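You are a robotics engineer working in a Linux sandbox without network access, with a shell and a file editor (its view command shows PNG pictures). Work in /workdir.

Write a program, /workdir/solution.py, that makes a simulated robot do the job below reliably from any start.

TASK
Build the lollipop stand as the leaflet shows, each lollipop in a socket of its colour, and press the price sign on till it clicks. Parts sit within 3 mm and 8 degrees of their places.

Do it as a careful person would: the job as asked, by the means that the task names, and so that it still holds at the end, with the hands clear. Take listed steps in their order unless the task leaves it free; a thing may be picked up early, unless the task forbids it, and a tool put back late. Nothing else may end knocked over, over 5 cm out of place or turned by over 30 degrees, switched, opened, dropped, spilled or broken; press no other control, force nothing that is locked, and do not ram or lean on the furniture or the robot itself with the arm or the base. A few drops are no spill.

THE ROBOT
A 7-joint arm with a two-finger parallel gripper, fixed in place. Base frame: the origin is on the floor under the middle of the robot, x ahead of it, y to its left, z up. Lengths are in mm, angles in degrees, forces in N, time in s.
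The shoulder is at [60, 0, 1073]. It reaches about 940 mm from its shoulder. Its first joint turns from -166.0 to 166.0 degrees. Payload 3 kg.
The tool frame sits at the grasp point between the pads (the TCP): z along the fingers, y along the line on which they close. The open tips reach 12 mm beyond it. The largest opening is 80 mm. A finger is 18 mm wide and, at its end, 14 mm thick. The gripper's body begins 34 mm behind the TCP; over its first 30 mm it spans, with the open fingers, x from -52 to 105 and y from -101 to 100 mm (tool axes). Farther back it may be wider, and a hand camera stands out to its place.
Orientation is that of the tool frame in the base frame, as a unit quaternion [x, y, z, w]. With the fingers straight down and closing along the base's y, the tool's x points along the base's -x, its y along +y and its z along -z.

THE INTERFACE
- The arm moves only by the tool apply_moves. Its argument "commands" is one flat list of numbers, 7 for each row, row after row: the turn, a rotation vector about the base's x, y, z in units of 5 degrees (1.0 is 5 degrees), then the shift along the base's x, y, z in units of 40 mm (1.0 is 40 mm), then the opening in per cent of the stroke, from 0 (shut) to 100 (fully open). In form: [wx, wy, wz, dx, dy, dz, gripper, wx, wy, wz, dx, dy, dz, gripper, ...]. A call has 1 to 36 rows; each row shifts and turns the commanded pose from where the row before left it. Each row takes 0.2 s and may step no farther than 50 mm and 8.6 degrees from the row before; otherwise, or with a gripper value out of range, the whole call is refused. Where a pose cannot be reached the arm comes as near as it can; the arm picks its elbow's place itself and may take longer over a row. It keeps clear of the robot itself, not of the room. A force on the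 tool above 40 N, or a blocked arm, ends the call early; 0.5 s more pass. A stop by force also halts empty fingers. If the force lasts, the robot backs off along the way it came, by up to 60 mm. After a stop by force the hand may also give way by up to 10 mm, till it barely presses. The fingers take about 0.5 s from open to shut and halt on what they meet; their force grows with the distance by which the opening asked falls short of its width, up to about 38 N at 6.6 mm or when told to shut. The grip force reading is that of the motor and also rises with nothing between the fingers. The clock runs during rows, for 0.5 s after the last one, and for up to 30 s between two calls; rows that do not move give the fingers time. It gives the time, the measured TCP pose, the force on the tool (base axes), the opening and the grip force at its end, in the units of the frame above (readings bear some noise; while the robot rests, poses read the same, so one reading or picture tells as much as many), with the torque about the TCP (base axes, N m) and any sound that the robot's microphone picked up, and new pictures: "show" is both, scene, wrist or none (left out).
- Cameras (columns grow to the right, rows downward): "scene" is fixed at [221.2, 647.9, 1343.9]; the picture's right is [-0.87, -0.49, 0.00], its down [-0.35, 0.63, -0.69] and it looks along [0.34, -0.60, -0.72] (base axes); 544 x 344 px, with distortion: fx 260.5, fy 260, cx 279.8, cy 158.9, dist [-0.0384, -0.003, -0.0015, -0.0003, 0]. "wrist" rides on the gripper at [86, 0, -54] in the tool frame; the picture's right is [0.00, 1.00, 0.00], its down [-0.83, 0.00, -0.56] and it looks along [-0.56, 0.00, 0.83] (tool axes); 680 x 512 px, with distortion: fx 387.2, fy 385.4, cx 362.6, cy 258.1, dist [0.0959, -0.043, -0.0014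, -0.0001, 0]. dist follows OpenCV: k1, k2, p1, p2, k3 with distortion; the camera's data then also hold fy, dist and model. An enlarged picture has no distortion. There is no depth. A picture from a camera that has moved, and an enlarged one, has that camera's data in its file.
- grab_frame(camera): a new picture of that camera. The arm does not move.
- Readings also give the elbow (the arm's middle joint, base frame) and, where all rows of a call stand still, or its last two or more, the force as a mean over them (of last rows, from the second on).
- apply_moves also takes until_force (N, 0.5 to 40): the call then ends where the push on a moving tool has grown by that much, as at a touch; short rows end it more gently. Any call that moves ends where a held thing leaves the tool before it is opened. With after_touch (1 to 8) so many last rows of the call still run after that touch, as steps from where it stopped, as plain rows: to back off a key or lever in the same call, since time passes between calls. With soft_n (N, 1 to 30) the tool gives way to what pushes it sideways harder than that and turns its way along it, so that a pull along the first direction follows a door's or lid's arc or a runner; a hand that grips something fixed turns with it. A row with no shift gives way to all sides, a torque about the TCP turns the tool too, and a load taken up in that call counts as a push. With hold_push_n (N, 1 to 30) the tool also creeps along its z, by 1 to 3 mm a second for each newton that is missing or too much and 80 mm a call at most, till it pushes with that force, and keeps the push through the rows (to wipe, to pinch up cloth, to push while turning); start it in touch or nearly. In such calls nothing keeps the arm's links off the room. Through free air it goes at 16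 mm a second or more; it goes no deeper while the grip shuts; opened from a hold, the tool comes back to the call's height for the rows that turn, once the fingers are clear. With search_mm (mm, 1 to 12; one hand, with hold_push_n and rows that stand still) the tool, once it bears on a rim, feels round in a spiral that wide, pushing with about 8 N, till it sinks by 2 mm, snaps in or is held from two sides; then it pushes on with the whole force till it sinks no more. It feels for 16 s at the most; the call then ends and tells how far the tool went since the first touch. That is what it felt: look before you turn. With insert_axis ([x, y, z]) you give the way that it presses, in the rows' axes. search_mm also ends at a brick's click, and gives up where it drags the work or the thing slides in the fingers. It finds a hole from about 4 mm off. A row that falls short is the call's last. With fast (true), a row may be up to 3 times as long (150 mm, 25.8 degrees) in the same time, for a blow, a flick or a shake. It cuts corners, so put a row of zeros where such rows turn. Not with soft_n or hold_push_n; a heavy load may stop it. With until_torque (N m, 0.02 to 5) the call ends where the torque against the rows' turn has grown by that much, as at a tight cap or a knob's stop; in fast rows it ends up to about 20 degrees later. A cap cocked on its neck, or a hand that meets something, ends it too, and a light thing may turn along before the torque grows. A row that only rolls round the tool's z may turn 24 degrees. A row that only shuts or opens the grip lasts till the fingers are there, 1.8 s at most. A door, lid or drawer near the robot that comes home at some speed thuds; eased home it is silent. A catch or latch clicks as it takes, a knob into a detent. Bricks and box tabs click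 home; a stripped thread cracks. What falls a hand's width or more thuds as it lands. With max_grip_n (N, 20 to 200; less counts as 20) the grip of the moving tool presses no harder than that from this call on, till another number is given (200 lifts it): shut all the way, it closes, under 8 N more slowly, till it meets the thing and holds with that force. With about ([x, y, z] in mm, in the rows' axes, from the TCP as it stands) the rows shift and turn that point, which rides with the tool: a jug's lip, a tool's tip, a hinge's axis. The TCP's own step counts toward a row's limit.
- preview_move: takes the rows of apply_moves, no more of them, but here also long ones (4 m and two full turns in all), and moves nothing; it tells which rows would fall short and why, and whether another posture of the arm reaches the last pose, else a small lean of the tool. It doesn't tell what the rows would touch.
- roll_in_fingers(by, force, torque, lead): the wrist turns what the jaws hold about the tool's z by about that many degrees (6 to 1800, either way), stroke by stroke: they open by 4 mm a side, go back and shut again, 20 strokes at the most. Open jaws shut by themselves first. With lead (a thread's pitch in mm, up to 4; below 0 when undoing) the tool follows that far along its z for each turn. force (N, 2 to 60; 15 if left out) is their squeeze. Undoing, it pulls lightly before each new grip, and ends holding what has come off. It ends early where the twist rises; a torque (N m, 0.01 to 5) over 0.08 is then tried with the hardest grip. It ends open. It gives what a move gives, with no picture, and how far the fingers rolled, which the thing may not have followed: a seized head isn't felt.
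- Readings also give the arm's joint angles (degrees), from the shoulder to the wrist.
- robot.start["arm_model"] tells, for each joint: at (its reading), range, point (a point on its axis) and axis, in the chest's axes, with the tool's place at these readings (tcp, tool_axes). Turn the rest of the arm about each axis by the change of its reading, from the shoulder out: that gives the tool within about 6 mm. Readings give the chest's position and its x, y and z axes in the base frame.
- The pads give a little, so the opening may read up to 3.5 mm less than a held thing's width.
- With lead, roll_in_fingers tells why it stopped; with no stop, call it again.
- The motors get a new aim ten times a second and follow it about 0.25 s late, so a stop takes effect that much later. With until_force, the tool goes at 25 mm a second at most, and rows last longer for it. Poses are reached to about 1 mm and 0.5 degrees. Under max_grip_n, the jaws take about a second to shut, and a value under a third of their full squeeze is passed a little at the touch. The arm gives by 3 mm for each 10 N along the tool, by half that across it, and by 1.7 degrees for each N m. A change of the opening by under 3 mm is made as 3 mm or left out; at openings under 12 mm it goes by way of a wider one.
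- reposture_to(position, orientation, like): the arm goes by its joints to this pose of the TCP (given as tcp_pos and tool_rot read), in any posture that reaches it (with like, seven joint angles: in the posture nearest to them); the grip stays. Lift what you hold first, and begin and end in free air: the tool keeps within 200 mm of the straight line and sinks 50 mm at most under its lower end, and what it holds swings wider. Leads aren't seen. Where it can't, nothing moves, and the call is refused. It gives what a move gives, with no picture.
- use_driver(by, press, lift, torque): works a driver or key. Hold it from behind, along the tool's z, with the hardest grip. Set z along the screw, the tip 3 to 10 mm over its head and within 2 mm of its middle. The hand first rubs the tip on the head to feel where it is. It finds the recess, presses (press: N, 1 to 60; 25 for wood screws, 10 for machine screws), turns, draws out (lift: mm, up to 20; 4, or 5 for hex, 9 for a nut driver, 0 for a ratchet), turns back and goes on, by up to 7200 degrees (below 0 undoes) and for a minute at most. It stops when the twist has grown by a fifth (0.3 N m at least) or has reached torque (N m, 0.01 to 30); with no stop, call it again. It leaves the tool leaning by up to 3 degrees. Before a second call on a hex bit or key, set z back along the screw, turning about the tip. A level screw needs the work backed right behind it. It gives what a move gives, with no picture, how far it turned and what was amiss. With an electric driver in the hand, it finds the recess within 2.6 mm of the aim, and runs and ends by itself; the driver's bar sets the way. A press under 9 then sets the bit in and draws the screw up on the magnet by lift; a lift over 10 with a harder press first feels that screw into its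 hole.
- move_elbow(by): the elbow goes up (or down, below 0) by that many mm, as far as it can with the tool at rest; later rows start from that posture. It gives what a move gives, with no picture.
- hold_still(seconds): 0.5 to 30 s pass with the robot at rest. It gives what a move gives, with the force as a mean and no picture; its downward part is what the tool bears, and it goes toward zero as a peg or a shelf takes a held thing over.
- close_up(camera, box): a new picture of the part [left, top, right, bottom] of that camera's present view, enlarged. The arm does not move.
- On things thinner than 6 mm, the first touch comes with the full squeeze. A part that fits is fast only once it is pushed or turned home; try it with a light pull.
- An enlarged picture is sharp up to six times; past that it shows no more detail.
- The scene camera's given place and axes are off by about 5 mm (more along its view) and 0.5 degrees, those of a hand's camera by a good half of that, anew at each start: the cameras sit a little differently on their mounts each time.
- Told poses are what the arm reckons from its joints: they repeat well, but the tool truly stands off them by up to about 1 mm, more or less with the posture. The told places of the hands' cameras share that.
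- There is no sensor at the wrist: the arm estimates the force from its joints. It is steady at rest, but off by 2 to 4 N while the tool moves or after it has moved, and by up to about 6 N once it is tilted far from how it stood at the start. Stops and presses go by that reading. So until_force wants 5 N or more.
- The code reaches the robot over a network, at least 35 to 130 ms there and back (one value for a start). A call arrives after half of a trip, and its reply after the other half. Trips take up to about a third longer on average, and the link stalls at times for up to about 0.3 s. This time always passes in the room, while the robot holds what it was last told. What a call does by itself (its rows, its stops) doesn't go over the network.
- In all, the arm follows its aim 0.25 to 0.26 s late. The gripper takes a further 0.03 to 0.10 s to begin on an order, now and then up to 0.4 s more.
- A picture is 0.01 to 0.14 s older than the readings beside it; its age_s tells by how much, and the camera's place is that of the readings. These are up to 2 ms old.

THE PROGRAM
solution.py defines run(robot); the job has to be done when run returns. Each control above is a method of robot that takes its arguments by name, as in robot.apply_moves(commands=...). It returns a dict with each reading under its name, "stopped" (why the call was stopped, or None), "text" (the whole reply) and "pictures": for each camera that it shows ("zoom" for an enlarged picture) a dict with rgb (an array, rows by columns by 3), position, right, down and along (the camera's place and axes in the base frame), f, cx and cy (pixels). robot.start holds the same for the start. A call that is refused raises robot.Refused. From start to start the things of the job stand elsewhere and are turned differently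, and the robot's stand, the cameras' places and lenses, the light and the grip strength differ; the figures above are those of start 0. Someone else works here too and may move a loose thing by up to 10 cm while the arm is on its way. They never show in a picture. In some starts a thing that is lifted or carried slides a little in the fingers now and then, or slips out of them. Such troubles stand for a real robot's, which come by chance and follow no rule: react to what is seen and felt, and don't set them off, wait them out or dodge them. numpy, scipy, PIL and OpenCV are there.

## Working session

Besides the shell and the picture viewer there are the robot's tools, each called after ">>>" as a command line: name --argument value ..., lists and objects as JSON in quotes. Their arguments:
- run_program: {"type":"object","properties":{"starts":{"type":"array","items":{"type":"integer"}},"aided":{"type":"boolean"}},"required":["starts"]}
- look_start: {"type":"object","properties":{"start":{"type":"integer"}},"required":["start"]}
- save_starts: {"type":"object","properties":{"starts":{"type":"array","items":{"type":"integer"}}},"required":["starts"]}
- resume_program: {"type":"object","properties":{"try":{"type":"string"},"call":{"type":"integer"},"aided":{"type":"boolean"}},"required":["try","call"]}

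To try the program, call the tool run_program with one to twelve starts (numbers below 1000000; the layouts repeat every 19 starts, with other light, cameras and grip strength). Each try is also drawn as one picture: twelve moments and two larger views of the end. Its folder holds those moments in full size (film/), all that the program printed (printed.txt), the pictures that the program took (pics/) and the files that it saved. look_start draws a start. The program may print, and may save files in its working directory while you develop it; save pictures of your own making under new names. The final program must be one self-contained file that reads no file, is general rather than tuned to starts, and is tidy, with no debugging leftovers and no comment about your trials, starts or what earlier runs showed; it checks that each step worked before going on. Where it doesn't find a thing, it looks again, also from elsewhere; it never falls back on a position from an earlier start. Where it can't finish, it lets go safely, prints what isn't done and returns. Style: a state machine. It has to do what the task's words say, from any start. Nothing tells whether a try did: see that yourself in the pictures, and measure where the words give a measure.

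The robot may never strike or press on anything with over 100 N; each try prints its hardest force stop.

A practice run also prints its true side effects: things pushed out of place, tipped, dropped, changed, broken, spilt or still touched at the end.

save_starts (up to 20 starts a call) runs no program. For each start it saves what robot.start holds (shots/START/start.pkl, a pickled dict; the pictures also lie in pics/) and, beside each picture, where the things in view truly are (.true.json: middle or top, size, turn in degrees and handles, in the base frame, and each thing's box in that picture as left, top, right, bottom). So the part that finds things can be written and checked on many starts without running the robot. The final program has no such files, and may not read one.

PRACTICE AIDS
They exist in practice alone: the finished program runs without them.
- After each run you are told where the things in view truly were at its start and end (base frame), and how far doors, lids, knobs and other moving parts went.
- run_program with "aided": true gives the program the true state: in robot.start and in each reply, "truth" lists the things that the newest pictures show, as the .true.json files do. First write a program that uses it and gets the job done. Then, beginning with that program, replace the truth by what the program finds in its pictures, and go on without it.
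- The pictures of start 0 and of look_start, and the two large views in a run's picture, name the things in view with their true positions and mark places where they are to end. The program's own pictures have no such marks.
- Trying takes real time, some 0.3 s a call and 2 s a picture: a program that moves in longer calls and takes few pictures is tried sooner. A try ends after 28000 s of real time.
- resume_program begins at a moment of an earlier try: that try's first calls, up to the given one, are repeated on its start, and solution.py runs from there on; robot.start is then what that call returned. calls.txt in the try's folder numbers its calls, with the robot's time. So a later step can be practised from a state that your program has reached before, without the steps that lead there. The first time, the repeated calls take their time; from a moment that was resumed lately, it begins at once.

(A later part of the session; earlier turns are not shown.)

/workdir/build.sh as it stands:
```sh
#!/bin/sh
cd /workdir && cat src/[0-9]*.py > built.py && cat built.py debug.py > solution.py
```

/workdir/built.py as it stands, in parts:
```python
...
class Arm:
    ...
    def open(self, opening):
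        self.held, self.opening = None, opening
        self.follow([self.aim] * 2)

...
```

View /workdir/tmp/v.png

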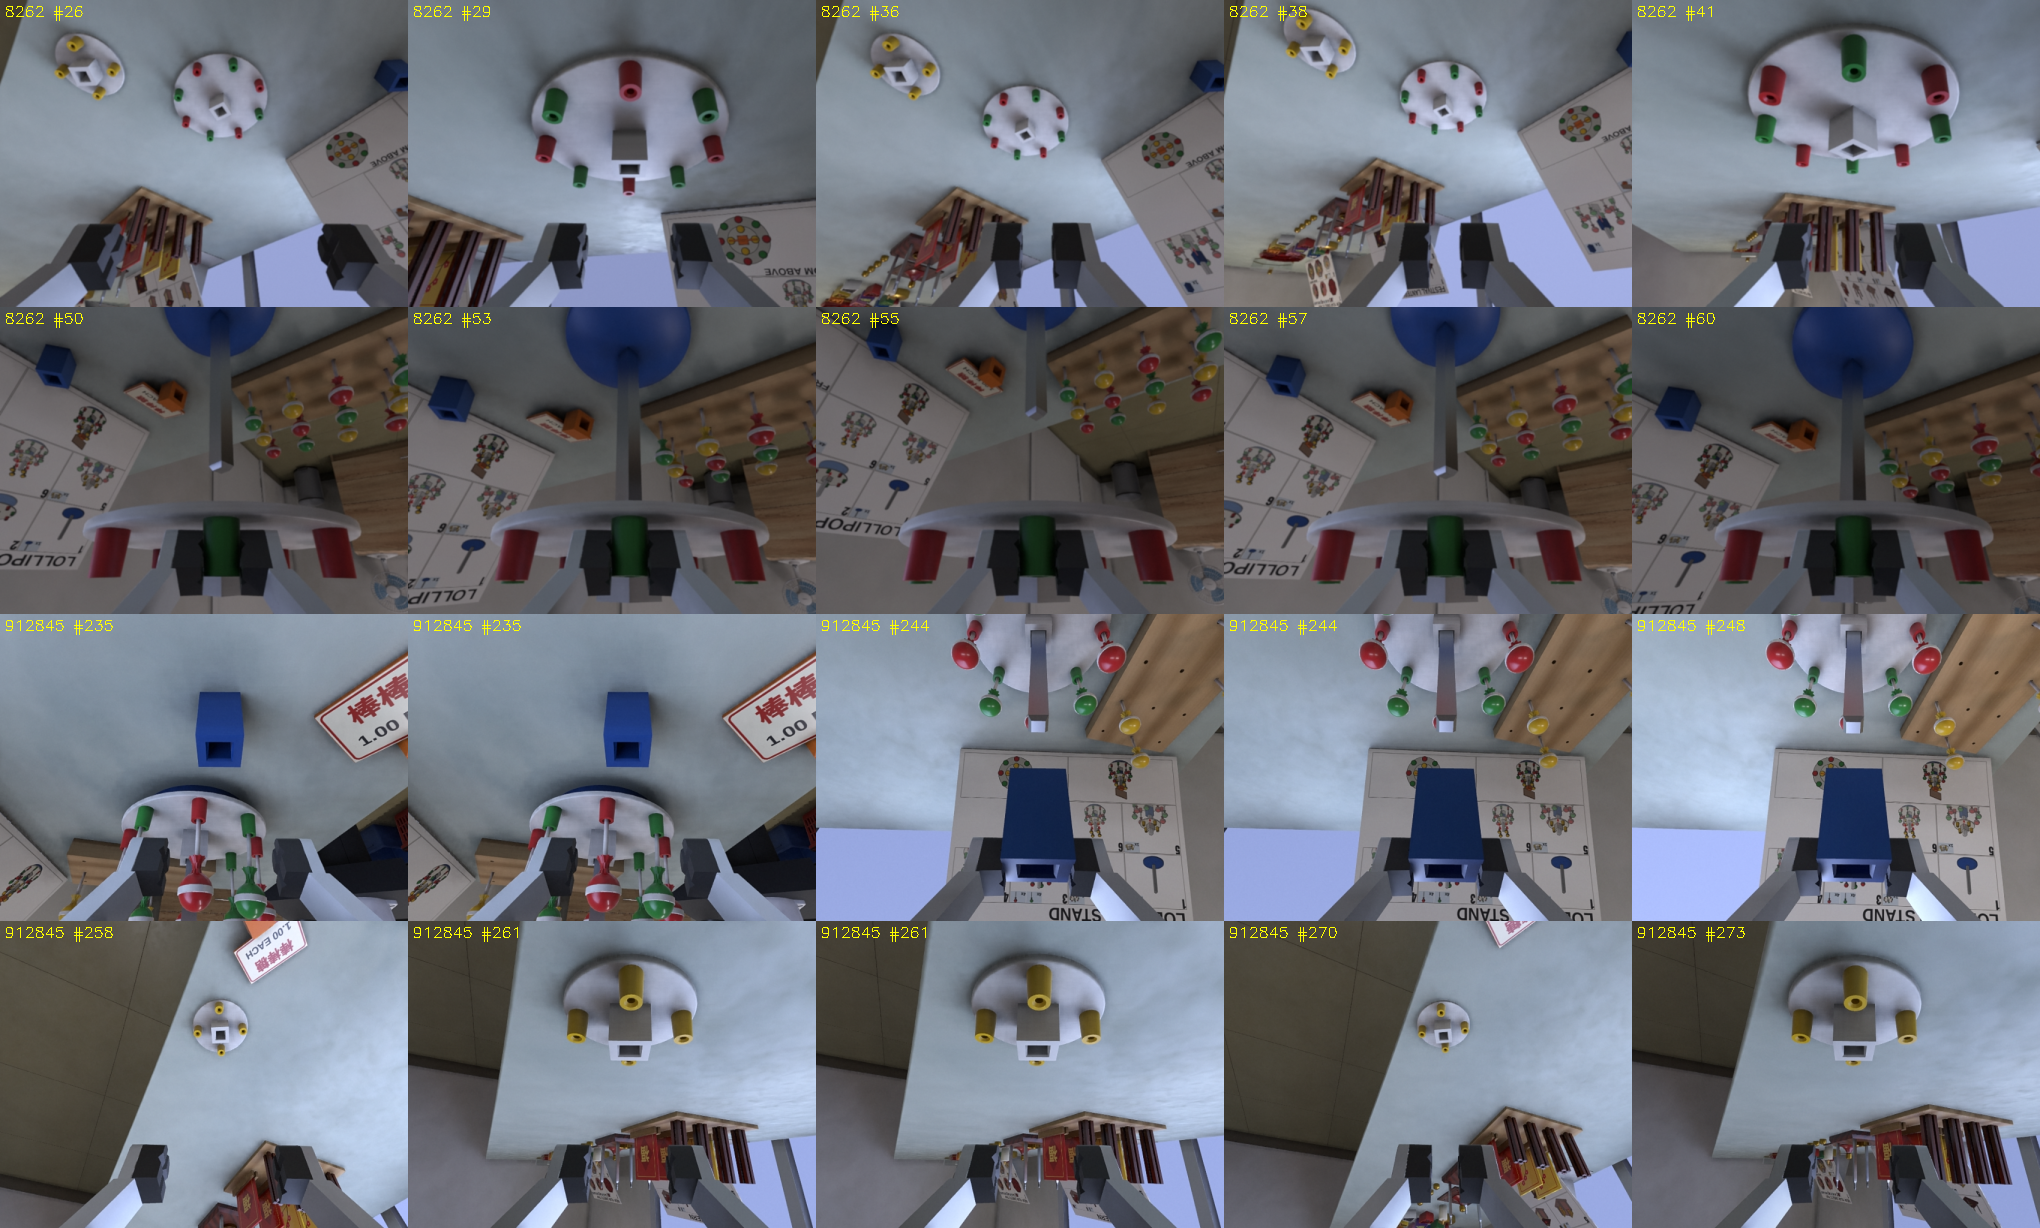

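```bash
cd /workdir && ./build.sh && cp built.py solution.py && cp built.py final_v8.py && python -c "import solution" && awk 'length>100' solution.py | wc -l && tail -5 solution.py
```

```text
0
            print("The stand is built, and its sign has clicked.")


def run(robot):
    Job(robot).run()
```

>>> run_program --starts '[3470,240,20007,30002,40017,50012,60008,70022,80019,90016,100031,200030]'

```text
start 3470: the program ran to its end; ended at 555 s after 400 calls; force stops 0; side effects: none; picture: runs/041_start3470/film.png
truly, at the start (base frame, mm): lollipop stand foot middle [282.0, 649.0, 843.0], turned -76.0 degrees; large socket wheel middle [505.0, 653.0, 757.0], turned 6.0 degrees; square spacer middle [375.0, 540.0, 762.0], turned -19.0 degrees; small socket wheel middle [588.0, 446.0, 757.0], turned 24.0 degrees; strawberry lollipop middle [89.0, 488.0, 790.0], turned 179.0 degrees; apple lollipop middle [138.0, 371.0, 790.0], turned 179.0 degrees; strawberry lollipop middle [37.0, 546.0, 790.0], turned 180.0 degrees; apple lollipop middle [88.0, 430.0, 790.0], turned 180.0 degrees; strawberry lollipop middle [36.0, 373.0, 790.0], turned 179.0 degrees; apple lollipop middle [140.0, 545.0, 790.0], turned 179.0 degrees; strawberry lollipop middle [139.0, 431.0, 790.0], turned 179.0 degrees; apple lollipop middle [36.0, 490.0, 790.0], turned 179.0 degrees; mango lollipop middle [86.0, 371.0, 790.0], turned 179.0 degrees; mango lollipop middle [89.0, 546.0, 790.0], turned 180.0 degrees; mango lollipop middle [36.0, 431.0, 790.0], turned 179.0 degrees; mango lollipop middle [141.0, 488.0, 790.0], turned 179.0 degrees
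truly, at the end (base frame, mm): lollipop stand foot middle [282.0, 649.0, 843.0], turned -75.0 degrees; large socket wheel middle [282.0, 649.0, 779.0], turned 15.0 degrees; small socket wheel middle [282.0, 649.0, 859.0], turned -75.0 degrees; strawberry lollipop middle [213.0, 632.0, 811.0], turned 103.0 degrees; apple lollipop middle [320.0, 712.0, 811.0], turned 148.0 degrees; strawberry lollipop middle [302.0, 581.0, 811.0], turned 90.0 degrees; apple lollipop middle [219.0, 687.0, 811.0], turned -121.0 degrees; strawberry lollipop middle [351.0, 666.0, 811.0], turned -167.0 degrees; apple lollipop middle [245.0, 585.0, 811.0], turned -136.0 degrees; strawberry lollipop middle [265.0, 720.0, 811.0], turned -90.0 degrees; mango lollipop middle [273.0, 688.0, 891.0], turned 134.0 degrees; mango lollipop middle [292.0, 614.0, 891.0], turned 162.0 degrees; mango lollipop middle [319.0, 661.0, 891.0], turned -136.0 degrees; mango lollipop middle [245.0, 638.0, 891.0], turned 90.0 degrees; price sign middle [282.0, 649.0, 968.0], turned -165.0 degrees; leaflet middle [358.0, 873.0, 873.0], turned 5.0 degrees
Setback in PLACE: the small wheel doesn't go in
The stand is built, and its sign has clicked.

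start 240: the program ran to its end; ended at 549 s after 382 calls; force stops 0; side effects: none; picture: runs/041_start240/film.png
truly, at the start (base frame, mm): lollipop stand foot middle [282.0, 649.0, 843.0], turned -76.0 degrees; large socket wheel middle [505.0, 653.0, 757.0], turned 6.0 degrees; square spacer middle [375.0, 540.0, 762.0], turned -19.0 degrees; small socket wheel middle [588.0, 446.0, 757.0], turned 24.0 degrees; strawberry lollipop middle [89.0, 488.0, 790.0], turned 179.0 degrees; apple lollipop middle [138.0, 371.0, 790.0], turned 179.0 degrees; strawberry lollipop middle [37.0, 546.0, 790.0], turned 180.0 degrees; apple lollipop middle [88.0, 430.0, 790.0], turned 180.0 degrees; strawberry lollipop middle [36.0, 373.0, 790.0], turned 179.0 degrees; apple lollipop middle [140.0, 545.0, 790.0], turned 179.0 degrees; strawberry lollipop middle [139.0, 431.0, 790.0], turned 179.0 degrees; apple lollipop middle [36.0, 490.0, 790.0], turned 179.0 degrees; mango lollipop middle [86.0, 371.0, 790.0], turned 179.0 degrees; mango lollipop middle [89.0, 546.0, 790.0], turned 180.0 degrees; mango lollipop middle [36.0, 431.0, 790.0], turned 179.0 degrees; mango lollipop middle [141.0, 488.0, 790.0], turned 179.0 degrees
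truly, at the end (base frame, mm): lollipop stand foot middle [282.0, 649.0, 843.0], turned -75.0 degrees; large socket wheel middle [282.0, 649.0, 779.0], turned 14.0 degrees; small socket wheel middle [282.0, 649.0, 859.0], turned -77.0 degrees; strawberry lollipop middle [212.0, 633.0, 811.0], turned 103.0 degrees; apple lollipop middle [319.0, 713.0, 811.0], turned 147.0 degrees; strawberry lollipop middle [301.0, 582.0, 811.0], turned 89.0 degrees; apple lollipop middle [221.0, 688.0, 811.0], turned -123.0 degrees; strawberry lollipop middle [264.0, 721.0, 811.0], turned 179.0 degrees; apple lollipop middle [247.0, 587.0, 811.0], turned 162.0 degrees; strawberry lollipop middle [351.0, 669.0, 811.0], turned -77.0 degrees; mango lollipop middle [272.0, 688.0, 891.0], turned 133.0 degrees; mango lollipop middle [290.0, 611.0, 891.0], turned 161.0 degrees; mango lollipop middle [320.0, 656.0, 891.0], turned -140.0 degrees; mango lollipop middle [243.0, 640.0, 891.0], turned 118.0 degrees; price sign middle [282.0, 649.0, 968.0], turned -164.0 degrees; leaflet middle [358.0, 873.0, 873.0], turned 5.0 degrees
The stand is built, and its sign has clicked.

start 20007: the program ran to its end; ended at 604 s after 420 calls; force stops 0; side effects: none; picture: runs/041_start20007/film.png
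truly, at the start (base frame, mm): lollipop stand foot middle [685.0, 361.0, 843.0], turned 47.0 degrees; large socket wheel middle [862.0, 221.0, 757.0], turned 53.0 degrees; square spacer middle [532.0, 267.0, 762.0], turned -26.0 degrees; small socket wheel middle [749.0, 63.0, 757.0], turned -32.0 degrees; strawberry lollipop middle [472.0, 427.0, 790.0], turned 127.0 degrees; apple lollipop middle [408.0, 316.0, 790.0], turned 127.0 degrees; strawberry lollipop middle [487.0, 503.0, 790.0], turned 127.0 degrees; apple lollipop middle [425.0, 392.0, 790.0], turned 127.0 degrees; strawberry lollipop middle [348.0, 399.0, 790.0], turned 127.0 degrees; apple lollipop middle [548.0, 421.0, 790.0], turned 127.0 degrees; strawberry lollipop middle [457.0, 352.0, 790.0], turned 127.0 degrees; apple lollipop middle [441.0, 470.0, 790.0], turned 127.0 degrees; mango lollipop middle [377.0, 358.0, 790.0], turned 127.0 degrees; mango lollipop middle [518.0, 461.0, 790.0], turned 127.0 degrees; mango lollipop middle [394.0, 434.0, 790.0], turned 127.0 degrees; mango lollipop middle [503.0, 385.0, 790.0], turned 127.0 degrees
truly, at the end (base frame, mm): lollipop stand foot middle [661.0, 310.0, 843.0], turned 46.0 degrees; large socket wheel middle [661.0, 311.0, 779.0], turned 136.0 degrees; square spacer middle [661.0, 310.0, 819.0], turned -134.0 degrees; small socket wheel middle [662.0, 310.0, 859.0], turned 46.0 degrees; strawberry lollipop middle [611.0, 360.0, 811.0], turned -125.0 degrees; apple lollipop middle [735.0, 313.0, 811.0], turned 168.0 degrees; strawberry lollipop middle [612.0, 260.0, 811.0], turned 96.0 degrees; apple lollipop middle [661.0, 382.0, 811.0], turned 103.0 degrees; strawberry lollipop middle [712.0, 361.0, 811.0], turned 115.0 degrees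; apple lollipop middle [590.0, 310.0, 811.0], turned 67.0 degrees; strawberry lollipop middle [715.0, 262.0, 811.0], turned 155.0 degrees; apple lollipop middle [664.0, 240.0, 811.0], turned 112.0 degrees; mango lollipop middle [690.0, 338.0, 891.0], turned 125.0 degrees; mango lollipop middle [637.0, 282.0, 891.0], turned 93.0 degrees; mango lollipop middle [690.0, 282.0, 891.0], turned 144.0 degrees; mango lollipop middle [634.0, 338.0, 891.0], turned -25.0 degrees
The stand is built, and its sign has clicked.

start 30002: the program ran to its end; ended at 174 s after 103 calls; force stops 0; side effects: lolly sign on the floor; picture: runs/041_start30002/film.png
truly, at the start (base frame, mm): lollipop stand foot middle [679.0, 372.0, 843.0], turned -73.0 degrees; large socket wheel middle [852.0, 195.0, 757.0], turned 143.0 degrees; square spacer middle [403.0, 261.0, 762.0], turned -40.0 degrees; small socket wheel middle [795.0, 18.0, 757.0], turned -2.0 degrees; strawberry lollipop middle [483.0, 440.0, 790.0], turned 153.0 degrees; apple lollipop middle [474.0, 313.0, 790.0], turned 153.0 degrees; strawberry lollipop middle [463.0, 515.0, 790.0], turned 153.0 degrees; apple lollipop middle [456.0, 388.0, 790.0], turned 153.0 degrees; strawberry lollipop middle [383.0, 360.0, 790.0], turned 153.0 degrees; apple lollipop middle [554.0, 467.0, 790.0], turned 153.0 degrees; strawberry lollipop middle [502.0, 366.0, 790.0], turned 153.0 degrees; apple lollipop middle [436.0, 466.0, 790.0], turned 153.0 degrees; mango lollipop middle [427.0, 337.0, 790.0], turned 153.0 degrees; mango lollipop middle [509.0, 491.0, 790.0], turned 153.0 degrees; mango lollipop middle [410.0, 412.0, 790.0], turned 153.0 degrees; mango lollipop middle [529.0, 416.0, 790.0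], turned 153.0 degrees
truly, at the end (base frame, mm): lollipop stand foot middle [636.0, 347.0, 843.0], turned -72.0 degrees; large socket wheel middle [636.0, 347.0, 779.0], turned -164.0 degrees; square spacer middle [403.0, 261.0, 762.0], turned -40.0 degrees; strawberry lollipop middle [483.0, 440.0, 790.0], turned 153.0 degrees; apple lollipop middle [474.0, 313.0, 790.0], turned 153.0 degrees; strawberry lollipop middle [463.0, 515.0, 790.0], turned 153.0 degrees; apple lollipop middle [456.0, 388.0, 790.0], turned 153.0 degrees; strawberry lollipop middle [383.0, 360.0, 790.0], turned 153.0 degrees; apple lollipop middle [554.0, 467.0, 790.0], turned 153.0 degrees; strawberry lollipop middle [502.0, 366.0, 790.0], turned 153.0 degrees; apple lollipop middle [436.0, 466.0, 790.0], turned 153.0 degrees; mango lollipop middle [427.0, 337.0, 790.0], turned 153.0 degrees; mango lollipop middle [509.0, 491.0, 790.0], turned 153.0 degrees; mango lollipop middle [410.0, 412.0, 790.0], turned 153.0 degrees; mango lollipop middle [529.0, 416.0, 790.0], turned 153.0 degrees; price sign middle [283.0, -670.0, 12.0], turned 7.0 degrees
Setback in PICK: the price sign slipped out of the fingers
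Can't go on: not found: price sign
Not done: 4 x red lollipop is still to be mounted.
Not done: 4 x green lollipop is still to be mounted.
Not done: 1 x spacer is still to be mounted.
Not done: 1 x small wheel is still to be mounted.
Not done: 4 x yellow lollipop is still to be mounted.
Not done: 1 x price sign is still to be mounted.
Not done: the price sign is still to be pressed on.

start 40017: the program ran to its end; ended at 583 s after 409 calls; force stops 0; side effects: none; picture: runs/041_start40017/film.png
truly, at the start (base frame, mm): lollipop stand foot middle [631.0, 313.0, 843.0], turned 53.0 degrees; large socket wheel middle [709.0, 132.0, 757.0], turned 51.0 degrees; square spacer middle [504.0, 284.0, 762.0], turned 129.0 degrees; small socket wheel middle [770.0, -72.0, 757.0], turned 15.0 degrees; strawberry lollipop middle [498.0, 443.0, 790.0], turned 138.0 degrees; apple lollipop middle [456.0, 323.0, 790.0], turned 138.0 degrees; strawberry lollipop middle [498.0, 521.0, 790.0], turned 138.0 degrees; apple lollipop middle [458.0, 400.0, 790.0], turned 138.0 degrees; strawberry lollipop middle [381.0, 392.0, 790.0], turned 138.0 degrees; apple lollipop middle [573.0, 451.0, 790.0], turned 138.0 degrees; strawberry lollipop middle [497.0, 367.0, 790.0], turned 138.0 degrees; apple lollipop middle [459.0, 480.0, 790.0], turned 138.0 degrees; mango lollipop middle [417.0, 358.0, 790.0], turned 138.0 degrees; mango lollipop middle [536.0, 485.0, 790.0], turned 138.0 degrees; mango lollipop middle [420.0, 435.0, 790.0], turned 138.0 degrees; mango lollipop middle [536.0, 408.0, 790.0], turned 138.0 degrees
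truly, at the end (base frame, mm): lollipop stand foot middle [631.0, 313.0, 843.0], turned 53.0 degrees; large socket wheel middle [631.0, 313.0, 779.0], turned 53.0 degrees; small socket wheel middle [630.0, 313.0, 859.0], turned 143.0 degrees; strawberry lollipop middle [575.0, 357.0, 811.0], turned 53.0 degrees; apple lollipop middle [703.0, 321.0, 811.0], turned -170.0 degrees; strawberry lollipop middle [589.0, 256.0, 811.0], turned 39.0 degrees; apple lollipop middle [619.0, 384.0, 811.0], turned -171.0 degrees; strawberry lollipop middle [676.0, 370.0, 811.0], turned 147.0 degrees; apple lollipop middle [557.0, 303.0, 811.0], turned 82.0 degrees; strawberry lollipop middle [690.0, 269.0, 811.0], turned -125.0 degrees; apple lollipop middle [638.0, 241.0, 811.0], turned 89.0 degrees; mango lollipop middle [653.0, 345.0, 891.0], turned 146.0 degrees; mango lollipop middle [601.0, 337.0, 891.0], turned 56.0 degrees; mango lollipop middle [662.0, 291.0, 891.0], turned -156.0 degrees; mango lollipop middle [606.0, 283.0, 891.0], turned 86.0 degrees; price sign middle [631.0, 313.0, 968.0], turned 143.0 degrees
Setback in PLACE: the spacer slipped out of the fingers
The stand is built, and its sign has clicked.

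start 50012: the program ran to its end; ended at 536 s after 375 calls; force stops 0; side effects: none; picture: runs/041_start50012/film.png
truly, at the start (base frame, mm): lollipop stand foot middle [441.0, 345.0, 843.0], turned 58.0 degrees; large socket wheel middle [617.0, 460.0, 757.0], turned 84.0 degrees; square spacer middle [322.0, 400.0, 762.0], turned 70.0 degrees; small socket wheel middle [724.0, 251.0, 757.0], turned 10.0 degrees; strawberry lollipop middle [267.0, 680.0, 790.0], turned 146.0 degrees; apple lollipop middle [243.0, 554.0, 790.0], turned 146.0 degrees; strawberry lollipop middle [256.0, 756.0, 790.0], turned 146.0 degrees; apple lollipop middle [234.0, 631.0, 790.0], turned 146.0 degrees; strawberry lollipop middle [159.0, 612.0, 790.0], turned 146.0 degrees; apple lollipop middle [340.0, 698.0, 790.0], turned 146.0 degrees; strawberry lollipop middle [277.0, 604.0, 790.0], turned 146.0 degrees; apple lollipop middle [223.0, 710.0, 790.0], turned 146.0 degrees; mango lollipop middle [200.0, 583.0, 790.0], turned 146.0 degrees; mango lollipop middle [299.0, 727.0, 790.0], turned 146.0 degrees; mango lollipop middle [191.0, 660.0, 790.0], turned 146.0 degrees; mango lollipop middle [310.0, 650.0, 790.0], turned 146.0 degrees
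truly, at the end (base frame, mm): lollipop stand foot middle [441.0, 345.0, 843.0], turned 58.0 degrees; large socket wheel middle [441.0, 345.0, 779.0], turned 58.0 degrees; square spacer middle [441.0, 345.0, 819.0], turned -32.0 degrees; small socket wheel middle [441.0, 345.0, 859.0], turned 148.0 degrees; strawberry lollipop middle [381.0, 385.0, 811.0], turned -128.0 degrees; apple lollipop middle [513.0, 361.0, 811.0], turned -173.0 degrees; strawberry lollipop middle [402.0, 284.0, 811.0], turned 83.0 degrees; strawberry lollipop middle [480.0, 408.0, 811.0], turned 141.0 degrees; apple lollipop middle [371.0, 331.0, 811.0], turned 82.0 degrees; strawberry lollipop middle [503.0, 309.0, 811.0], turned 162.0 degrees; apple lollipop middle [459.0, 276.0, 811.0], turned 115.0 degrees; mango lollipop middle [463.0, 376.0, 891.0], turned 129.0 degrees; mango lollipop middle [419.0, 311.0, 891.0], turned 98.0 degrees; mango lollipop middle [474.0, 323.0, 891.0], turned 160.0 degrees; mango lollipop middle [408.0, 363.0, 891.0], turned 158.0 degrees; price sign middle [441.0, 345.0, 968.0], turned -125.0 degrees
The stand is built, and its sign has clicked.

start 60008: the program ran to its end; ended at 616 s after 437 calls; force stops 0; side effects: none; picture: runs/041_start60008/film.png
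truly, at the start (base frame, mm): lollipop stand foot middle [357.0, 641.0, 843.0], turned 85.0 degrees; large socket wheel middle [591.0, 697.0, 757.0], turned -30.0 degrees; square spacer middle [339.0, 782.0, 762.0], turned 156.0 degrees; small socket wheel middle [757.0, 522.0, 757.0], turned 171.0 degrees; strawberry lollipop middle [194.0, 668.0, 790.0], turned 179.0 degrees; apple lollipop middle [243.0, 550.0, 790.0], turned 179.0 degrees; strawberry lollipop middle [143.0, 726.0, 790.0], turned 179.0 degrees; apple lollipop middle [193.0, 609.0, 790.0], turned 179.0 degrees; strawberry lollipop middle [141.0, 552.0, 790.0], turned 179.0 degrees; apple lollipop middle [245.0, 724.0, 790.0], turned 179.0 degrees; strawberry lollipop middle [244.0, 611.0, 790.0], turned 179.0 degrees; apple lollipop middle [141.0, 670.0, 790.0], turned 179.0 degrees; mango lollipop middle [191.0, 551.0, 790.0], turned 179.0 degrees; mango lollipop middle [195.0, 725.0, 790.0], turned 179.0 degrees; mango lollipop middle [141.0, 610.0, 790.0], turned 179.0 degrees; mango lollipop middle [246.0, 667.0, 790.0], turned 179.0 degrees
truly, at the end (base frame, mm): lollipop stand foot middle [385.0, 587.0, 843.0], turned 85.0 degrees; large socket wheel middle [385.0, 588.0, 779.0], turned 85.0 degrees; small socket wheel middle [386.0, 588.0, 859.0], turned 175.0 degrees; strawberry lollipop middle [314.0, 594.0, 811.0], turned 81.0 degrees; apple lollipop middle [440.0, 635.0, 811.0], turned 129.0 degrees; strawberry lollipop middle [381.0, 516.0, 811.0], turned 70.0 degrees; apple lollipop middle [341.0, 644.0, 811.0], turned -142.0 degrees; strawberry lollipop middle [393.0, 658.0, 811.0], turned 160.0 degrees; apple lollipop middle [330.0, 540.0, 811.0], turned 51.0 degrees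; strawberry lollipop middle [457.0, 579.0, 811.0], turned -98.0 degrees; mango lollipop middle [391.0, 626.0, 891.0], turned 159.0 degrees; mango lollipop middle [381.0, 549.0, 891.0], turned 157.0 degrees; mango lollipop middle [424.0, 586.0, 891.0], turned 100.0 degrees; mango lollipop middle [348.0, 593.0, 891.0], turned 69.0 degrees; price sign middle [385.0, 587.0, 968.0], turned 174.0 degrees; lollipop block middle [192.0, 639.0, 752.0], turned -1.0 degrees
The stand is built, and its sign has clicked.

start 70022: the program ran to its end; ended at 580 s after 426 calls; force stops 0; side effects: none; picture: runs/041_start70022/film.png
truly, at the start (base frame, mm): lollipop stand foot middle [393.0, 704.0, 843.0], turned 14.0 degrees; large socket wheel middle [593.0, 671.0, 757.0], turned -8.0 degrees; square spacer middle [500.0, 513.0, 762.0], turned 84.0 degrees; small socket wheel middle [721.0, 484.0, 757.0], turned 2.0 degrees; strawberry lollipop middle [148.0, 618.0, 790.0], turned -174.0 degrees; apple lollipop middle [210.0, 507.0, 790.0], turned -174.0 degrees; strawberry lollipop middle [90.0, 670.0, 790.0], turned -174.0 degrees; apple lollipop middle [153.0, 560.0, 790.0], turned -174.0 degrees; strawberry lollipop middle [107.0, 498.0, 790.0], turned -174.0 degrees; apple lollipop middle [192.0, 680.0, 790.0], turned -174.0 degrees; strawberry lollipop middle [204.0, 567.0, 790.0], turned -174.0 degrees; apple lollipop middle [95.0, 615.0, 790.0], turned -174.0 degrees; mango lollipop middle [158.0, 502.0, 790.0], turned -174.0 degrees; mango lollipop middle [142.0, 676.0, 790.0], turned -174.0 degrees; mango lollipop middle [102.0, 556.0, 790.0], turned -174.0 degrees; mango lollipop middle [199.0, 623.0, 790.0], turned -174.0 degrees
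truly, at the end (base frame, mm): lollipop stand foot middle [324.0, 625.0, 843.0], turned 14.0 degrees; large socket wheel middle [324.0, 625.0, 779.0], turned 13.0 degrees; small socket wheel middle [324.0, 625.0, 859.0], turned 14.0 degrees; strawberry lollipop middle [340.0, 553.0, 811.0], turned -162.0 degrees; apple lollipop middle [361.0, 688.0, 811.0], turned -114.0 degrees; strawberry lollipop middle [252.0, 609.0, 811.0], turned 92.0 degrees; apple lollipop middle [262.0, 664.0, 811.0], turned -22.0 degrees; strawberry lollipop middle [307.0, 697.0, 811.0], turned 179.0 degrees; apple lollipop middle [287.0, 565.0, 811.0], turned 122.0 degrees; strawberry lollipop middle [393.0, 644.0, 811.0], turned -67.0 degrees; apple lollipop middle [386.0, 589.0, 811.0], turned 154.0 degrees; mango lollipop middle [316.0, 661.0, 891.0], turned 152.0 degrees; mango lollipop middle [334.0, 590.0, 891.0], turned 168.0 degrees; mango lollipop middle [361.0, 636.0, 891.0], turned -129.0 degrees; mango lollipop middle [287.0, 617.0, 891.0], turned -132.0 degrees; price sign middle [324.0, 625.0, 968.0], turned -165.0 degrees
Setback in PICK: the large wheel slipped out of the fingers
The stand is built, and its sign has clicked.

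start 80019: the program ran to its end; ended at 550 s after 396 calls; force stops 0; side effects: none; picture: runs/041_start80019/film.png
truly, at the start (base frame, mm): lollipop stand foot middle [591.0, 446.0, 843.0], turned 130.0 degrees; large socket wheel middle [845.0, 368.0, 757.0], turned 79.0 degrees; square spacer middle [839.0, 202.0, 762.0], turned 155.0 degrees; small socket wheel middle [722.0, 223.0, 757.0], turned 77.0 degrees; strawberry lollipop middle [383.0, 487.0, 790.0], turned 179.0 degrees; apple lollipop middle [431.0, 369.0, 790.0], turned 179.0 degrees; strawberry lollipop middle [332.0, 546.0, 790.0], turned 179.0 degrees; apple lollipop middle [382.0, 429.0, 790.0], turned 179.0 degrees; strawberry lollipop middle [329.0, 372.0, 790.0], turned 179.0 degrees; apple lollipop middle [435.0, 543.0, 790.0], turned 179.0 degrees; strawberry lollipop middle [433.0, 430.0, 790.0], turned 179.0 degrees; apple lollipop middle [330.0, 490.0, 790.0], turned 179.0 degrees; mango lollipop middle [379.0, 370.0, 790.0], turned 179.0 degrees; mango lollipop middle [384.0, 545.0, 790.0], turned 179.0 degrees; mango lollipop middle [330.0, 430.0, 790.0], turned 179.0 degrees; mango lollipop middle [435.0, 486.0, 790.0], turned 179.0 degrees
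truly, at the end (base frame, mm): lollipop stand foot middle [591.0, 446.0, 843.0], turned 130.0 degrees; large socket wheel middle [591.0, 445.0, 779.0], turned -140.0 degrees; small socket wheel middle [591.0, 446.0, 859.0], turned 128.0 degrees; strawberry lollipop middle [638.0, 392.0, 811.0], turned 128.0 degrees; apple lollipop middle [599.0, 517.0, 811.0], turned -80.0 degrees; strawberry lollipop middle [535.0, 398.0, 811.0], turned 98.0 degrees; apple lollipop middle [663.0, 441.0, 811.0], turned 173.0 degrees; strawberry lollipop middle [544.0, 502.0, 811.0], turned -142.0 degrees; apple lollipop middle [584.0, 375.0, 811.0], turned 81.0 degrees; strawberry lollipop middle [647.0, 494.0, 811.0], turned -140.0 degrees; apple lollipop middle [521.0, 453.0, 811.0], turned 113.0 degrees; mango lollipop middle [620.0, 471.0, 891.0], turned 153.0 degrees; mango lollipop middle [561.0, 421.0, 891.0], turned 126.0 degrees; mango lollipop middle [568.0, 475.0, 891.0], turned -115.0 degrees; mango lollipop middle [613.0, 415.0, 891.0], turned -67.0 degrees; price sign middle [591.0, 446.0, 968.0], turned -140.0 degrees
The stand is built, and its sign has clicked.

start 90016: the program ran to its end; ended at 647 s after 442 calls; force stops 0; side effects: none; picture: runs/041_start90016/film.png
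truly, at the start (base frame, mm): lollipop stand foot middle [619.0, 548.0, 843.0], turned -111.0 degrees; large socket wheel middle [825.0, 449.0, 757.0], turned 16.0 degrees; square spacer middle [708.0, 285.0, 762.0], turned -44.0 degrees; small socket wheel middle [831.0, 244.0, 757.0], turned -86.0 degrees; strawberry lollipop middle [418.0, 505.0, 790.0], turned 174.0 degrees; apple lollipop middle [456.0, 383.0, 790.0], turned 174.0 degrees; strawberry lollipop middle [373.0, 568.0, 790.0], turned 174.0 degrees; apple lollipop middle [412.0, 447.0, 790.0], turned 174.0 degrees; strawberry lollipop middle [354.0, 395.0, 790.0], turned 174.0 degrees; apple lollipop middle [475.0, 556.0, 790.0], turned 174.0 degrees; strawberry lollipop middle [463.0, 443.0, 790.0], turned 174.0 degrees; apple lollipop middle [366.0, 512.0, 790.0], turned 174.0 degrees; mango lollipop middle [404.0, 389.0, 790.0], turned 174.0 degrees; mango lollipop middle [425.0, 562.0, 790.0], turned 174.0 degrees; mango lollipop middle [360.0, 453.0, 790.0], turned 174.0 degrees; mango lollipop middle [470.0, 499.0, 790.0], turned 174.0 degrees
truly, at the end (base frame, mm): lollipop stand foot middle [590.0, 517.0, 843.0], turned 40.0 degrees; large socket wheel middle [589.0, 517.0, 779.0], turned -51.0 degrees; square spacer middle [590.0, 517.0, 819.0], turned -50.0 degrees; small socket wheel middle [590.0, 517.0, 859.0], turned 40.0 degrees; strawberry lollipop middle [647.0, 563.0, 811.0], turned -37.0 degrees; apple lollipop middle [584.0, 445.0, 811.0], turned 99.0 degrees; strawberry lollipop middle [533.0, 472.0, 811.0], turned 46.0 degrees; strawberry lollipop middle [544.0, 570.0, 811.0], turned -65.0 degrees; apple lollipop middle [518.0, 526.0, 811.0], turned 165.0 degrees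; strawberry lollipop middle [635.0, 459.0, 811.0], turned -66.0 degrees; apple lollipop middle [662.0, 511.0, 811.0], turned -133.0 degrees; mango lollipop middle [566.0, 544.0, 891.0], turned -99.0 degrees; mango lollipop middle [559.0, 492.0, 891.0], turned -163.0 degrees; mango lollipop middle [618.0, 540.0, 891.0], turned 143.0 degrees; mango lollipop middle [616.0, 487.0, 891.0], turned -103.0 degrees; price sign middle [590.0, 517.0, 968.0], turned -140.0 degrees
The stand is built, and its sign has clicked.

start 100031: the program ran to its end; ended at 579 s after 409 calls; force stops 0; side effects: none; picture: runs/041_start100031/film.png
truly, at the start (base frame, mm): lollipop stand foot middle [510.0, 582.0, 843.0], turned -22.0 degrees; large socket wheel middle [652.0, 391.0, 757.0], turned 147.0 degrees; square spacer middle [557.0, 265.0, 762.0], turned -88.0 degrees; small socket wheel middle [690.0, 182.0, 757.0], turned 60.0 degrees; strawberry lollipop middle [318.0, 654.0, 790.0], turned 136.0 degrees; apple lollipop middle [273.0, 534.0, 790.0], turned 136.0 degrees; strawberry lollipop middle [320.0, 732.0, 790.0], turned 136.0 degrees; apple lollipop middle [277.0, 612.0, 790.0], turned 136.0 degrees; strawberry lollipop middle [199.0, 606.0, 790.0], turned 136.0 degrees; apple lollipop middle [393.0, 660.0, 790.0], turned 136.0 degrees; strawberry lollipop middle [315.0, 578.0, 790.0], turned 136.0 degrees; apple lollipop middle [280.0, 692.0, 790.0], turned 136.0 degrees; mango lollipop middle [235.0, 570.0, 790.0], turned 136.0 degrees; mango lollipop middle [357.0, 696.0, 790.0], turned 136.0 degrees; mango lollipop middle [240.0, 648.0, 790.0], turned 136.0 degrees; mango lollipop middle [355.0, 618.0, 790.0], turned 136.0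 degrees
truly, at the end (base frame, mm): lollipop stand foot middle [468.0, 540.0, 843.0], turned -22.0 degrees; large socket wheel middle [468.0, 540.0, 779.0], turned -112.0 degrees; square spacer middle [468.0, 540.0, 819.0], turned -112.0 degrees; small socket wheel middle [469.0, 540.0, 859.0], turned 159.0 degrees; strawberry lollipop middle [403.0, 568.0, 811.0], turned 68.0 degrees; apple lollipop middle [536.0, 570.0, 811.0], turned 158.0 degrees; strawberry lollipop middle [442.0, 472.0, 811.0], turned 172.0 degrees; strawberry lollipop middle [496.0, 608.0, 811.0], turned 160.0 degrees; apple lollipop middle [404.0, 512.0, 811.0], turned 97.0 degrees; strawberry lollipop middle [534.0, 515.0, 811.0], turned 173.0 degrees; apple lollipop middle [498.0, 475.0, 811.0], turned 128.0 degrees; mango lollipop middle [483.0, 577.0, 891.0], turned 130.0 degrees; mango lollipop middle [432.0, 555.0, 891.0], turned 53.0 degrees; mango lollipop middle [505.0, 528.0, 891.0], turned 161.0 degrees; mango lollipop middle [454.0, 506.0, 891.0], turned -142.0 degrees; price sign middle [468.0, 540.0, 968.0], turned -112.0 degrees
The stand is built, and its sign has clicked.

start 200030: the program ran to its end; ended at 540 s after 379 calls; force stops 0; side effects: none; picture: runs/041_start200030/film.png
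truly, at the start (base frame, mm): lollipop stand foot middle [674.0, -4.0, 843.0], turned 62.0 degrees; large socket wheel middle [875.0, -168.0, 757.0], turned -58.0 degrees; square spacer middle [763.0, -90.0, 762.0], turned -111.0 degrees; small socket wheel middle [749.0, -289.0, 757.0], turned 96.0 degrees; strawberry lollipop middle [607.0, 182.0, 790.0], turned 128.0 degrees; apple lollipop middle [546.0, 71.0, 790.0], turned 128.0 degrees; strawberry lollipop middle [621.0, 259.0, 790.0], turned 128.0 degrees; apple lollipop middle [561.0, 147.0, 790.0], turned 128.0 degrees; strawberry lollipop middle [483.0, 152.0, 790.0], turned 128.0 degrees; apple lollipop middle [683.0, 177.0, 790.0], turned 128.0 degrees; strawberry lollipop middle [594.0, 108.0, 790.0], turned 128.0 degrees; apple lollipop middle [576.0, 225.0, 790.0], turned 128.0 degrees; mango lollipop middle [513.0, 112.0, 790.0], turned 128.0 degrees; mango lollipop middle [653.0, 218.0, 790.0], turned 128.0 degrees; mango lollipop middle [530.0, 188.0, 790.0], turned 128.0 degrees; mango lollipop middle [639.0, 141.0, 790.0], turned 128.0 degrees
truly, at the end (base frame, mm): lollipop stand foot middle [674.0, -4.0, 843.0], turned 62.0 degrees; large socket wheel middle [674.0, -4.0, 779.0], turned -28.0 degrees; small socket wheel middle [674.0, -4.0, 859.0], turned -118.0 degrees; strawberry lollipop middle [642.0, -67.0, 811.0], turned 159.0 degrees; apple lollipop middle [744.0, 18.0, 811.0], turned -150.0 degrees; strawberry lollipop middle [612.0, 30.0, 811.0], turned 53.0 degrees; apple lollipop middle [697.0, -72.0, 811.0], turned -156.0 degrees; strawberry lollipop middle [740.0, -38.0, 811.0], turned 141.0 degrees; apple lollipop middle [607.0, -25.0, 811.0], turned 22.0 degrees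; strawberry lollipop middle [709.0, 59.0, 811.0], turned -127.0 degrees; apple lollipop middle [655.0, 65.0, 811.0], turned 26.0 degrees; mango lollipop middle [708.0, -23.0, 891.0], turned 112.0 degrees; mango lollipop middle [640.0, 14.0, 891.0], turned 52.0 degrees; mango lollipop middle [693.0, 29.0, 891.0], turned -8.0 degrees; mango lollipop middle [658.0, -38.0, 891.0], turned 67.0 degrees; price sign middle [674.0, -4.0, 968.0], turned 152.0 degrees
The stand is built, and its sign has clicked.
```

```bash
cd /workdir && python - <<'E'
import re
for s in (30002,40017,70022):
    L=[l.split() for l in open(f'runs/041_start{s}/calls.txt') if re.match(r'\d+ ',l)]
    t=''.join({'apply_moves':'a','reposture_to':'R','grab_frame':'g','close_up':'z'}.get(l[3],'?') for l in L)
    print(s)
    for i in range(0,len(t),100): print('%3d'%(i+1),t[i:i+100])
E
sed -n 58,76p runs/041_start30002/calls.txt
```

```text
30002
  1 aRzzRgRgRgRgRgRgRgRgzRgzRgagaaaaaaaaaagRgagaaaaaRgagaagaaaagRgagaaaaaaaRgRgRgRgRgRgRgRgRgRgRgRgRgRgR
101 gaa
40017
  1 aRzzRgRgRgRgRgRgRgRgzRgzRgagaaaaaRgagaagaaaagRgagaaaaaRgaaaaagRgagaaaaaRgaaaaagRgagaaaaaRgagzaaaaaag
101 RgagaaaaaRgagzaaaaaagRgagaaaaaRgagzaaaaaagRgagaaaaaRgagzaaaaaagRgagaaaaaRgagzaaaaaagRgagaaaaaRgagzaa
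201 aaaagRgagaaaaaRgagzaaaaaagRgagaaaaaRgagzaaaaaagRgagaaaaaRgagaaaaaRgRgRgRagaaaaaRgagaagaaaaRgRgagaaaa
301 aRgagzaaaaaagRgagaaaaaRgagzaaaaaagRgagaaaaaRgagzaaaaaagRgagaaaaaRgagzaaaaaagRgagaaaaaRgagaaaaaaaRgRa
401 aaaaaRgRg
70022
  1 aRzzRgRgRgRgRgRgRgRgzRgzRgagaaaaaaaaaagRgagaaaaaaaRgRgRgagaaaaaRgagaagaaaagRgagaaaaaRgaaaaagRgagaaaa
101 aRgagzaaaaaagRgagaaaaaRgagzaaaaaagRgagaaaaaRgagzaaaaaagRgagaaaaaRgagzaaaaaagRgagaaaaaRgagzaaaaaagRga
201 gaaaaaRgagzaaaaaagRgagaaaaaRgagzaaaaaagRgagaaaaaRgagzaaaaaagRgagaaaaaRgagaaaaaagRgRagaaaaaRgagaagaaa
301 aRgRgagaaaaaRgagzaaaaaagRgagaaaaaRgagzaaaaaagRgagaaaaaRgagzaaaaaagRgagaaaaaRgagzaaaaaagRgagaaaaaRgag
401 aaaaaaaRRgRaaaaaaaRgRgRgRg
58 91.3 s apply_moves
59 93.3 s apply_moves
60 93.4 s grab_frame
61 97.7 s reposture_to
62 97.8 s grab_frame
63 99.8 s apply_moves
64 99.9 s grab_frame
65 100.9 s apply_moves
66 105.3 s apply_moves
67 106.6 s apply_moves
68 108.0 s apply_moves
69 109.5 s apply_moves
70 110.7 s apply_moves
71 111.9 s apply_moves
72 113.7 s reposture_to
73 113.8 s grab_frame
74 117.1 s reposture_to
75 117.2 s grab_frame
76 122.2 s reposture_to
```

View /workdir/runs/041_start30002/film.png

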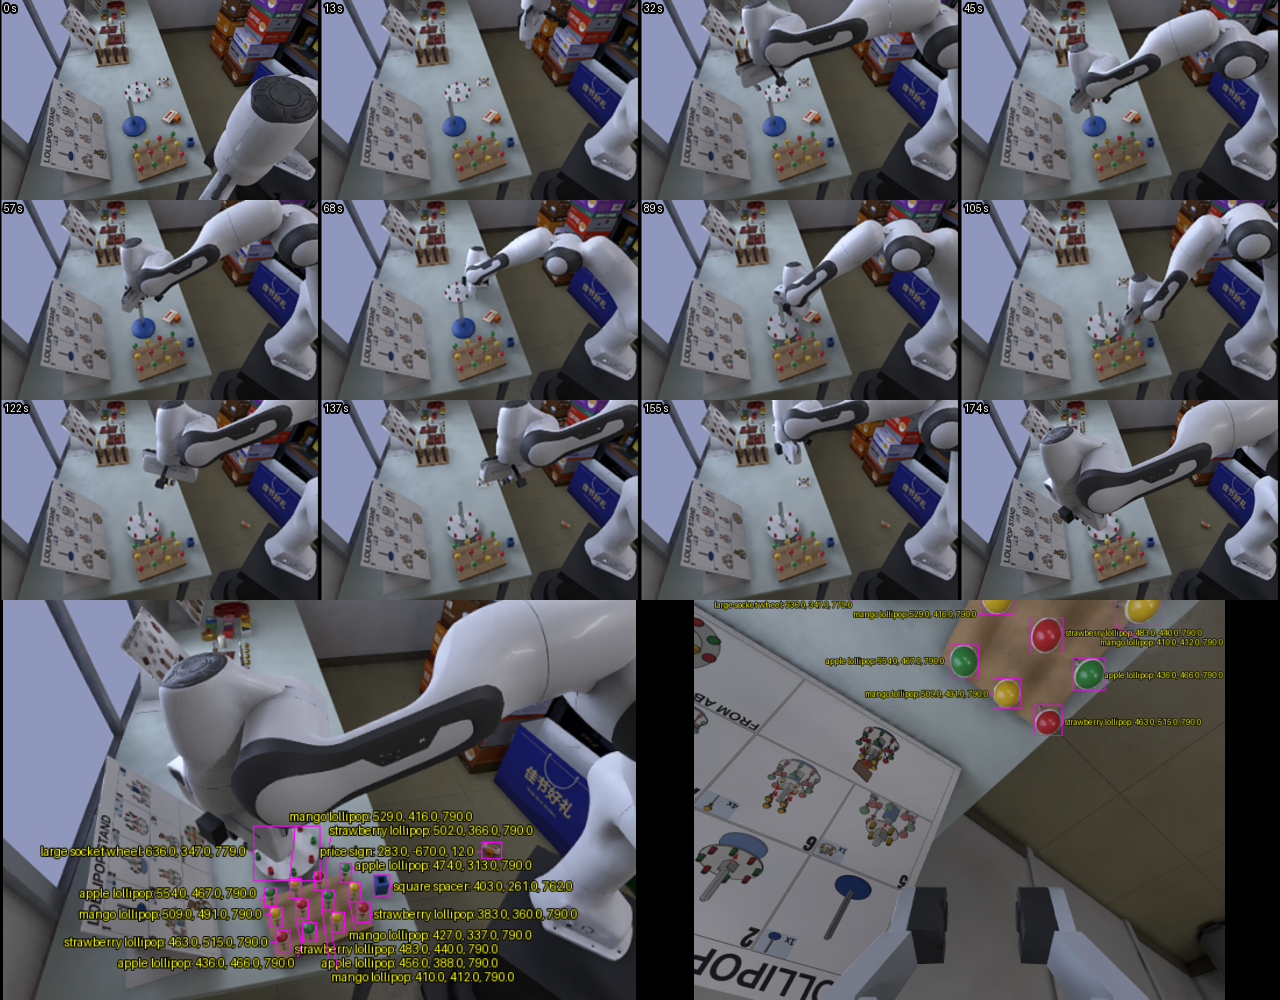

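```bash
cd /workdir && md5sum solution.py built.py final_v8.py && wc -l solution.py && python -c "import ast;ast.parse(open('solution.py').read());print('ok')" && grep -nE "open\(|pickle|truth|imwrite|\.save\(|np\.load|DEBUG|dbg" solution.py | head; ls runs/041; cat tmp/last.py; python tmp/last.py 041 4 20007 50012 60008 90016 100031
```

```text
751a470ca7f8abf42b1ccdcff0f79108  solution.py
751a470ca7f8abf42b1ccdcff0f79108  built.py
751a470ca7f8abf42b1ccdcff0f79108  final_v8.py
2090 solution.py
ok
1585:    def open(self, opening):
1591:        self.open(max(self.opening, min(self.width + 12, FULL_OPENING)))
1594:        self.open(0)
1847:        arm.open(0)
1863:        self.arm.open(FULL_OPENING)
2072:        arm.open(thing.kind.opening)
import sys,glob,cv2,numpy as np
run=sys.argv[1]; n=int(sys.argv[2]); rows=[]
for s in sys.argv[3:]:
    fs=sorted(glob.glob(f'runs/{run}_start{s}/pics/*_wrist.png'))[-n:]
    ims=[]
    for f in fs:
        im=cv2.resize(cv2.imread(f),(340,256),interpolation=cv2.INTER_AREA)
        cv2.putText(im,f'{s} {f.split("/")[-1][:3]}',(4,16),0,0.5,(0,255,255),1)
        ims.append(im)
    rows.append(np.hstack(ims))
cv2.imwrite('tmp/v.png',np.vstack(rows))ls: cannot access 'runs/041': No such file or directory
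```

```bash
cd /workdir && for d in runs/041/*/; do echo "== $d"; tail -n 6 $d/printed.txt; done
```

```text
== runs/041/*/tail: cannot open 'runs/041/*//printed.txt' for reading: No such file or directory
```

```bash
cd /workdir && for d in runs/041_*/; do echo "== $d"; tail -n 8 $d/printed.txt; done; ls runs/041_start20007 runs/041_start20007/film
```

```text
== runs/041_start100031/
The stand is built, and its sign has clicked.
== runs/041_start200030/
The stand is built, and its sign has clicked.
== runs/041_start20007/
The stand is built, and its sign has clicked.
== runs/041_start240/
The stand is built, and its sign has clicked.
== runs/041_start30002/
Can't go on: not found: price sign
Not done: 4 x red lollipop is still to be mounted.
Not done: 4 x green lollipop is still to be mounted.
Not done: 1 x spacer is still to be mounted.
Not done: 1 x small wheel is still to be mounted.
Not done: 4 x yellow lollipop is still to be mounted.
Not done: 1 x price sign is still to be mounted.
Not done: the price sign is still to be pressed on.
== runs/041_start3470/
Setback in PLACE: the small wheel doesn't go in
The stand is built, and its sign has clicked.
== runs/041_start40017/
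Setback in PLACE: the spacer slipped out of the fingers
The stand is built, and its sign has clicked.
== runs/041_start50012/
The stand is built, and its sign has clicked.
== runs/041_start60008/
The stand is built, and its sign has clicked.
== runs/041_start70022/
Setback in PICK: the large wheel slipped out of the fingers
The stand is built, and its sign has clicked.
== runs/041_start80019/
The stand is built, and its sign has clicked.
== runs/041_start90016/
The stand is built, and its sign has clicked.
runs/041_start20007:
calls.txt
film
film.png
pics
printed.txt
solution.py

runs/041_start20007/film:
00_0s.png
01_34s.png
02_58s.png
03_92s.png
04_119s.png
05_152s.png
06_193s.png
07_241s.png
08_300s.png
09_395s.png
10_492s.png
11_604s.png
```

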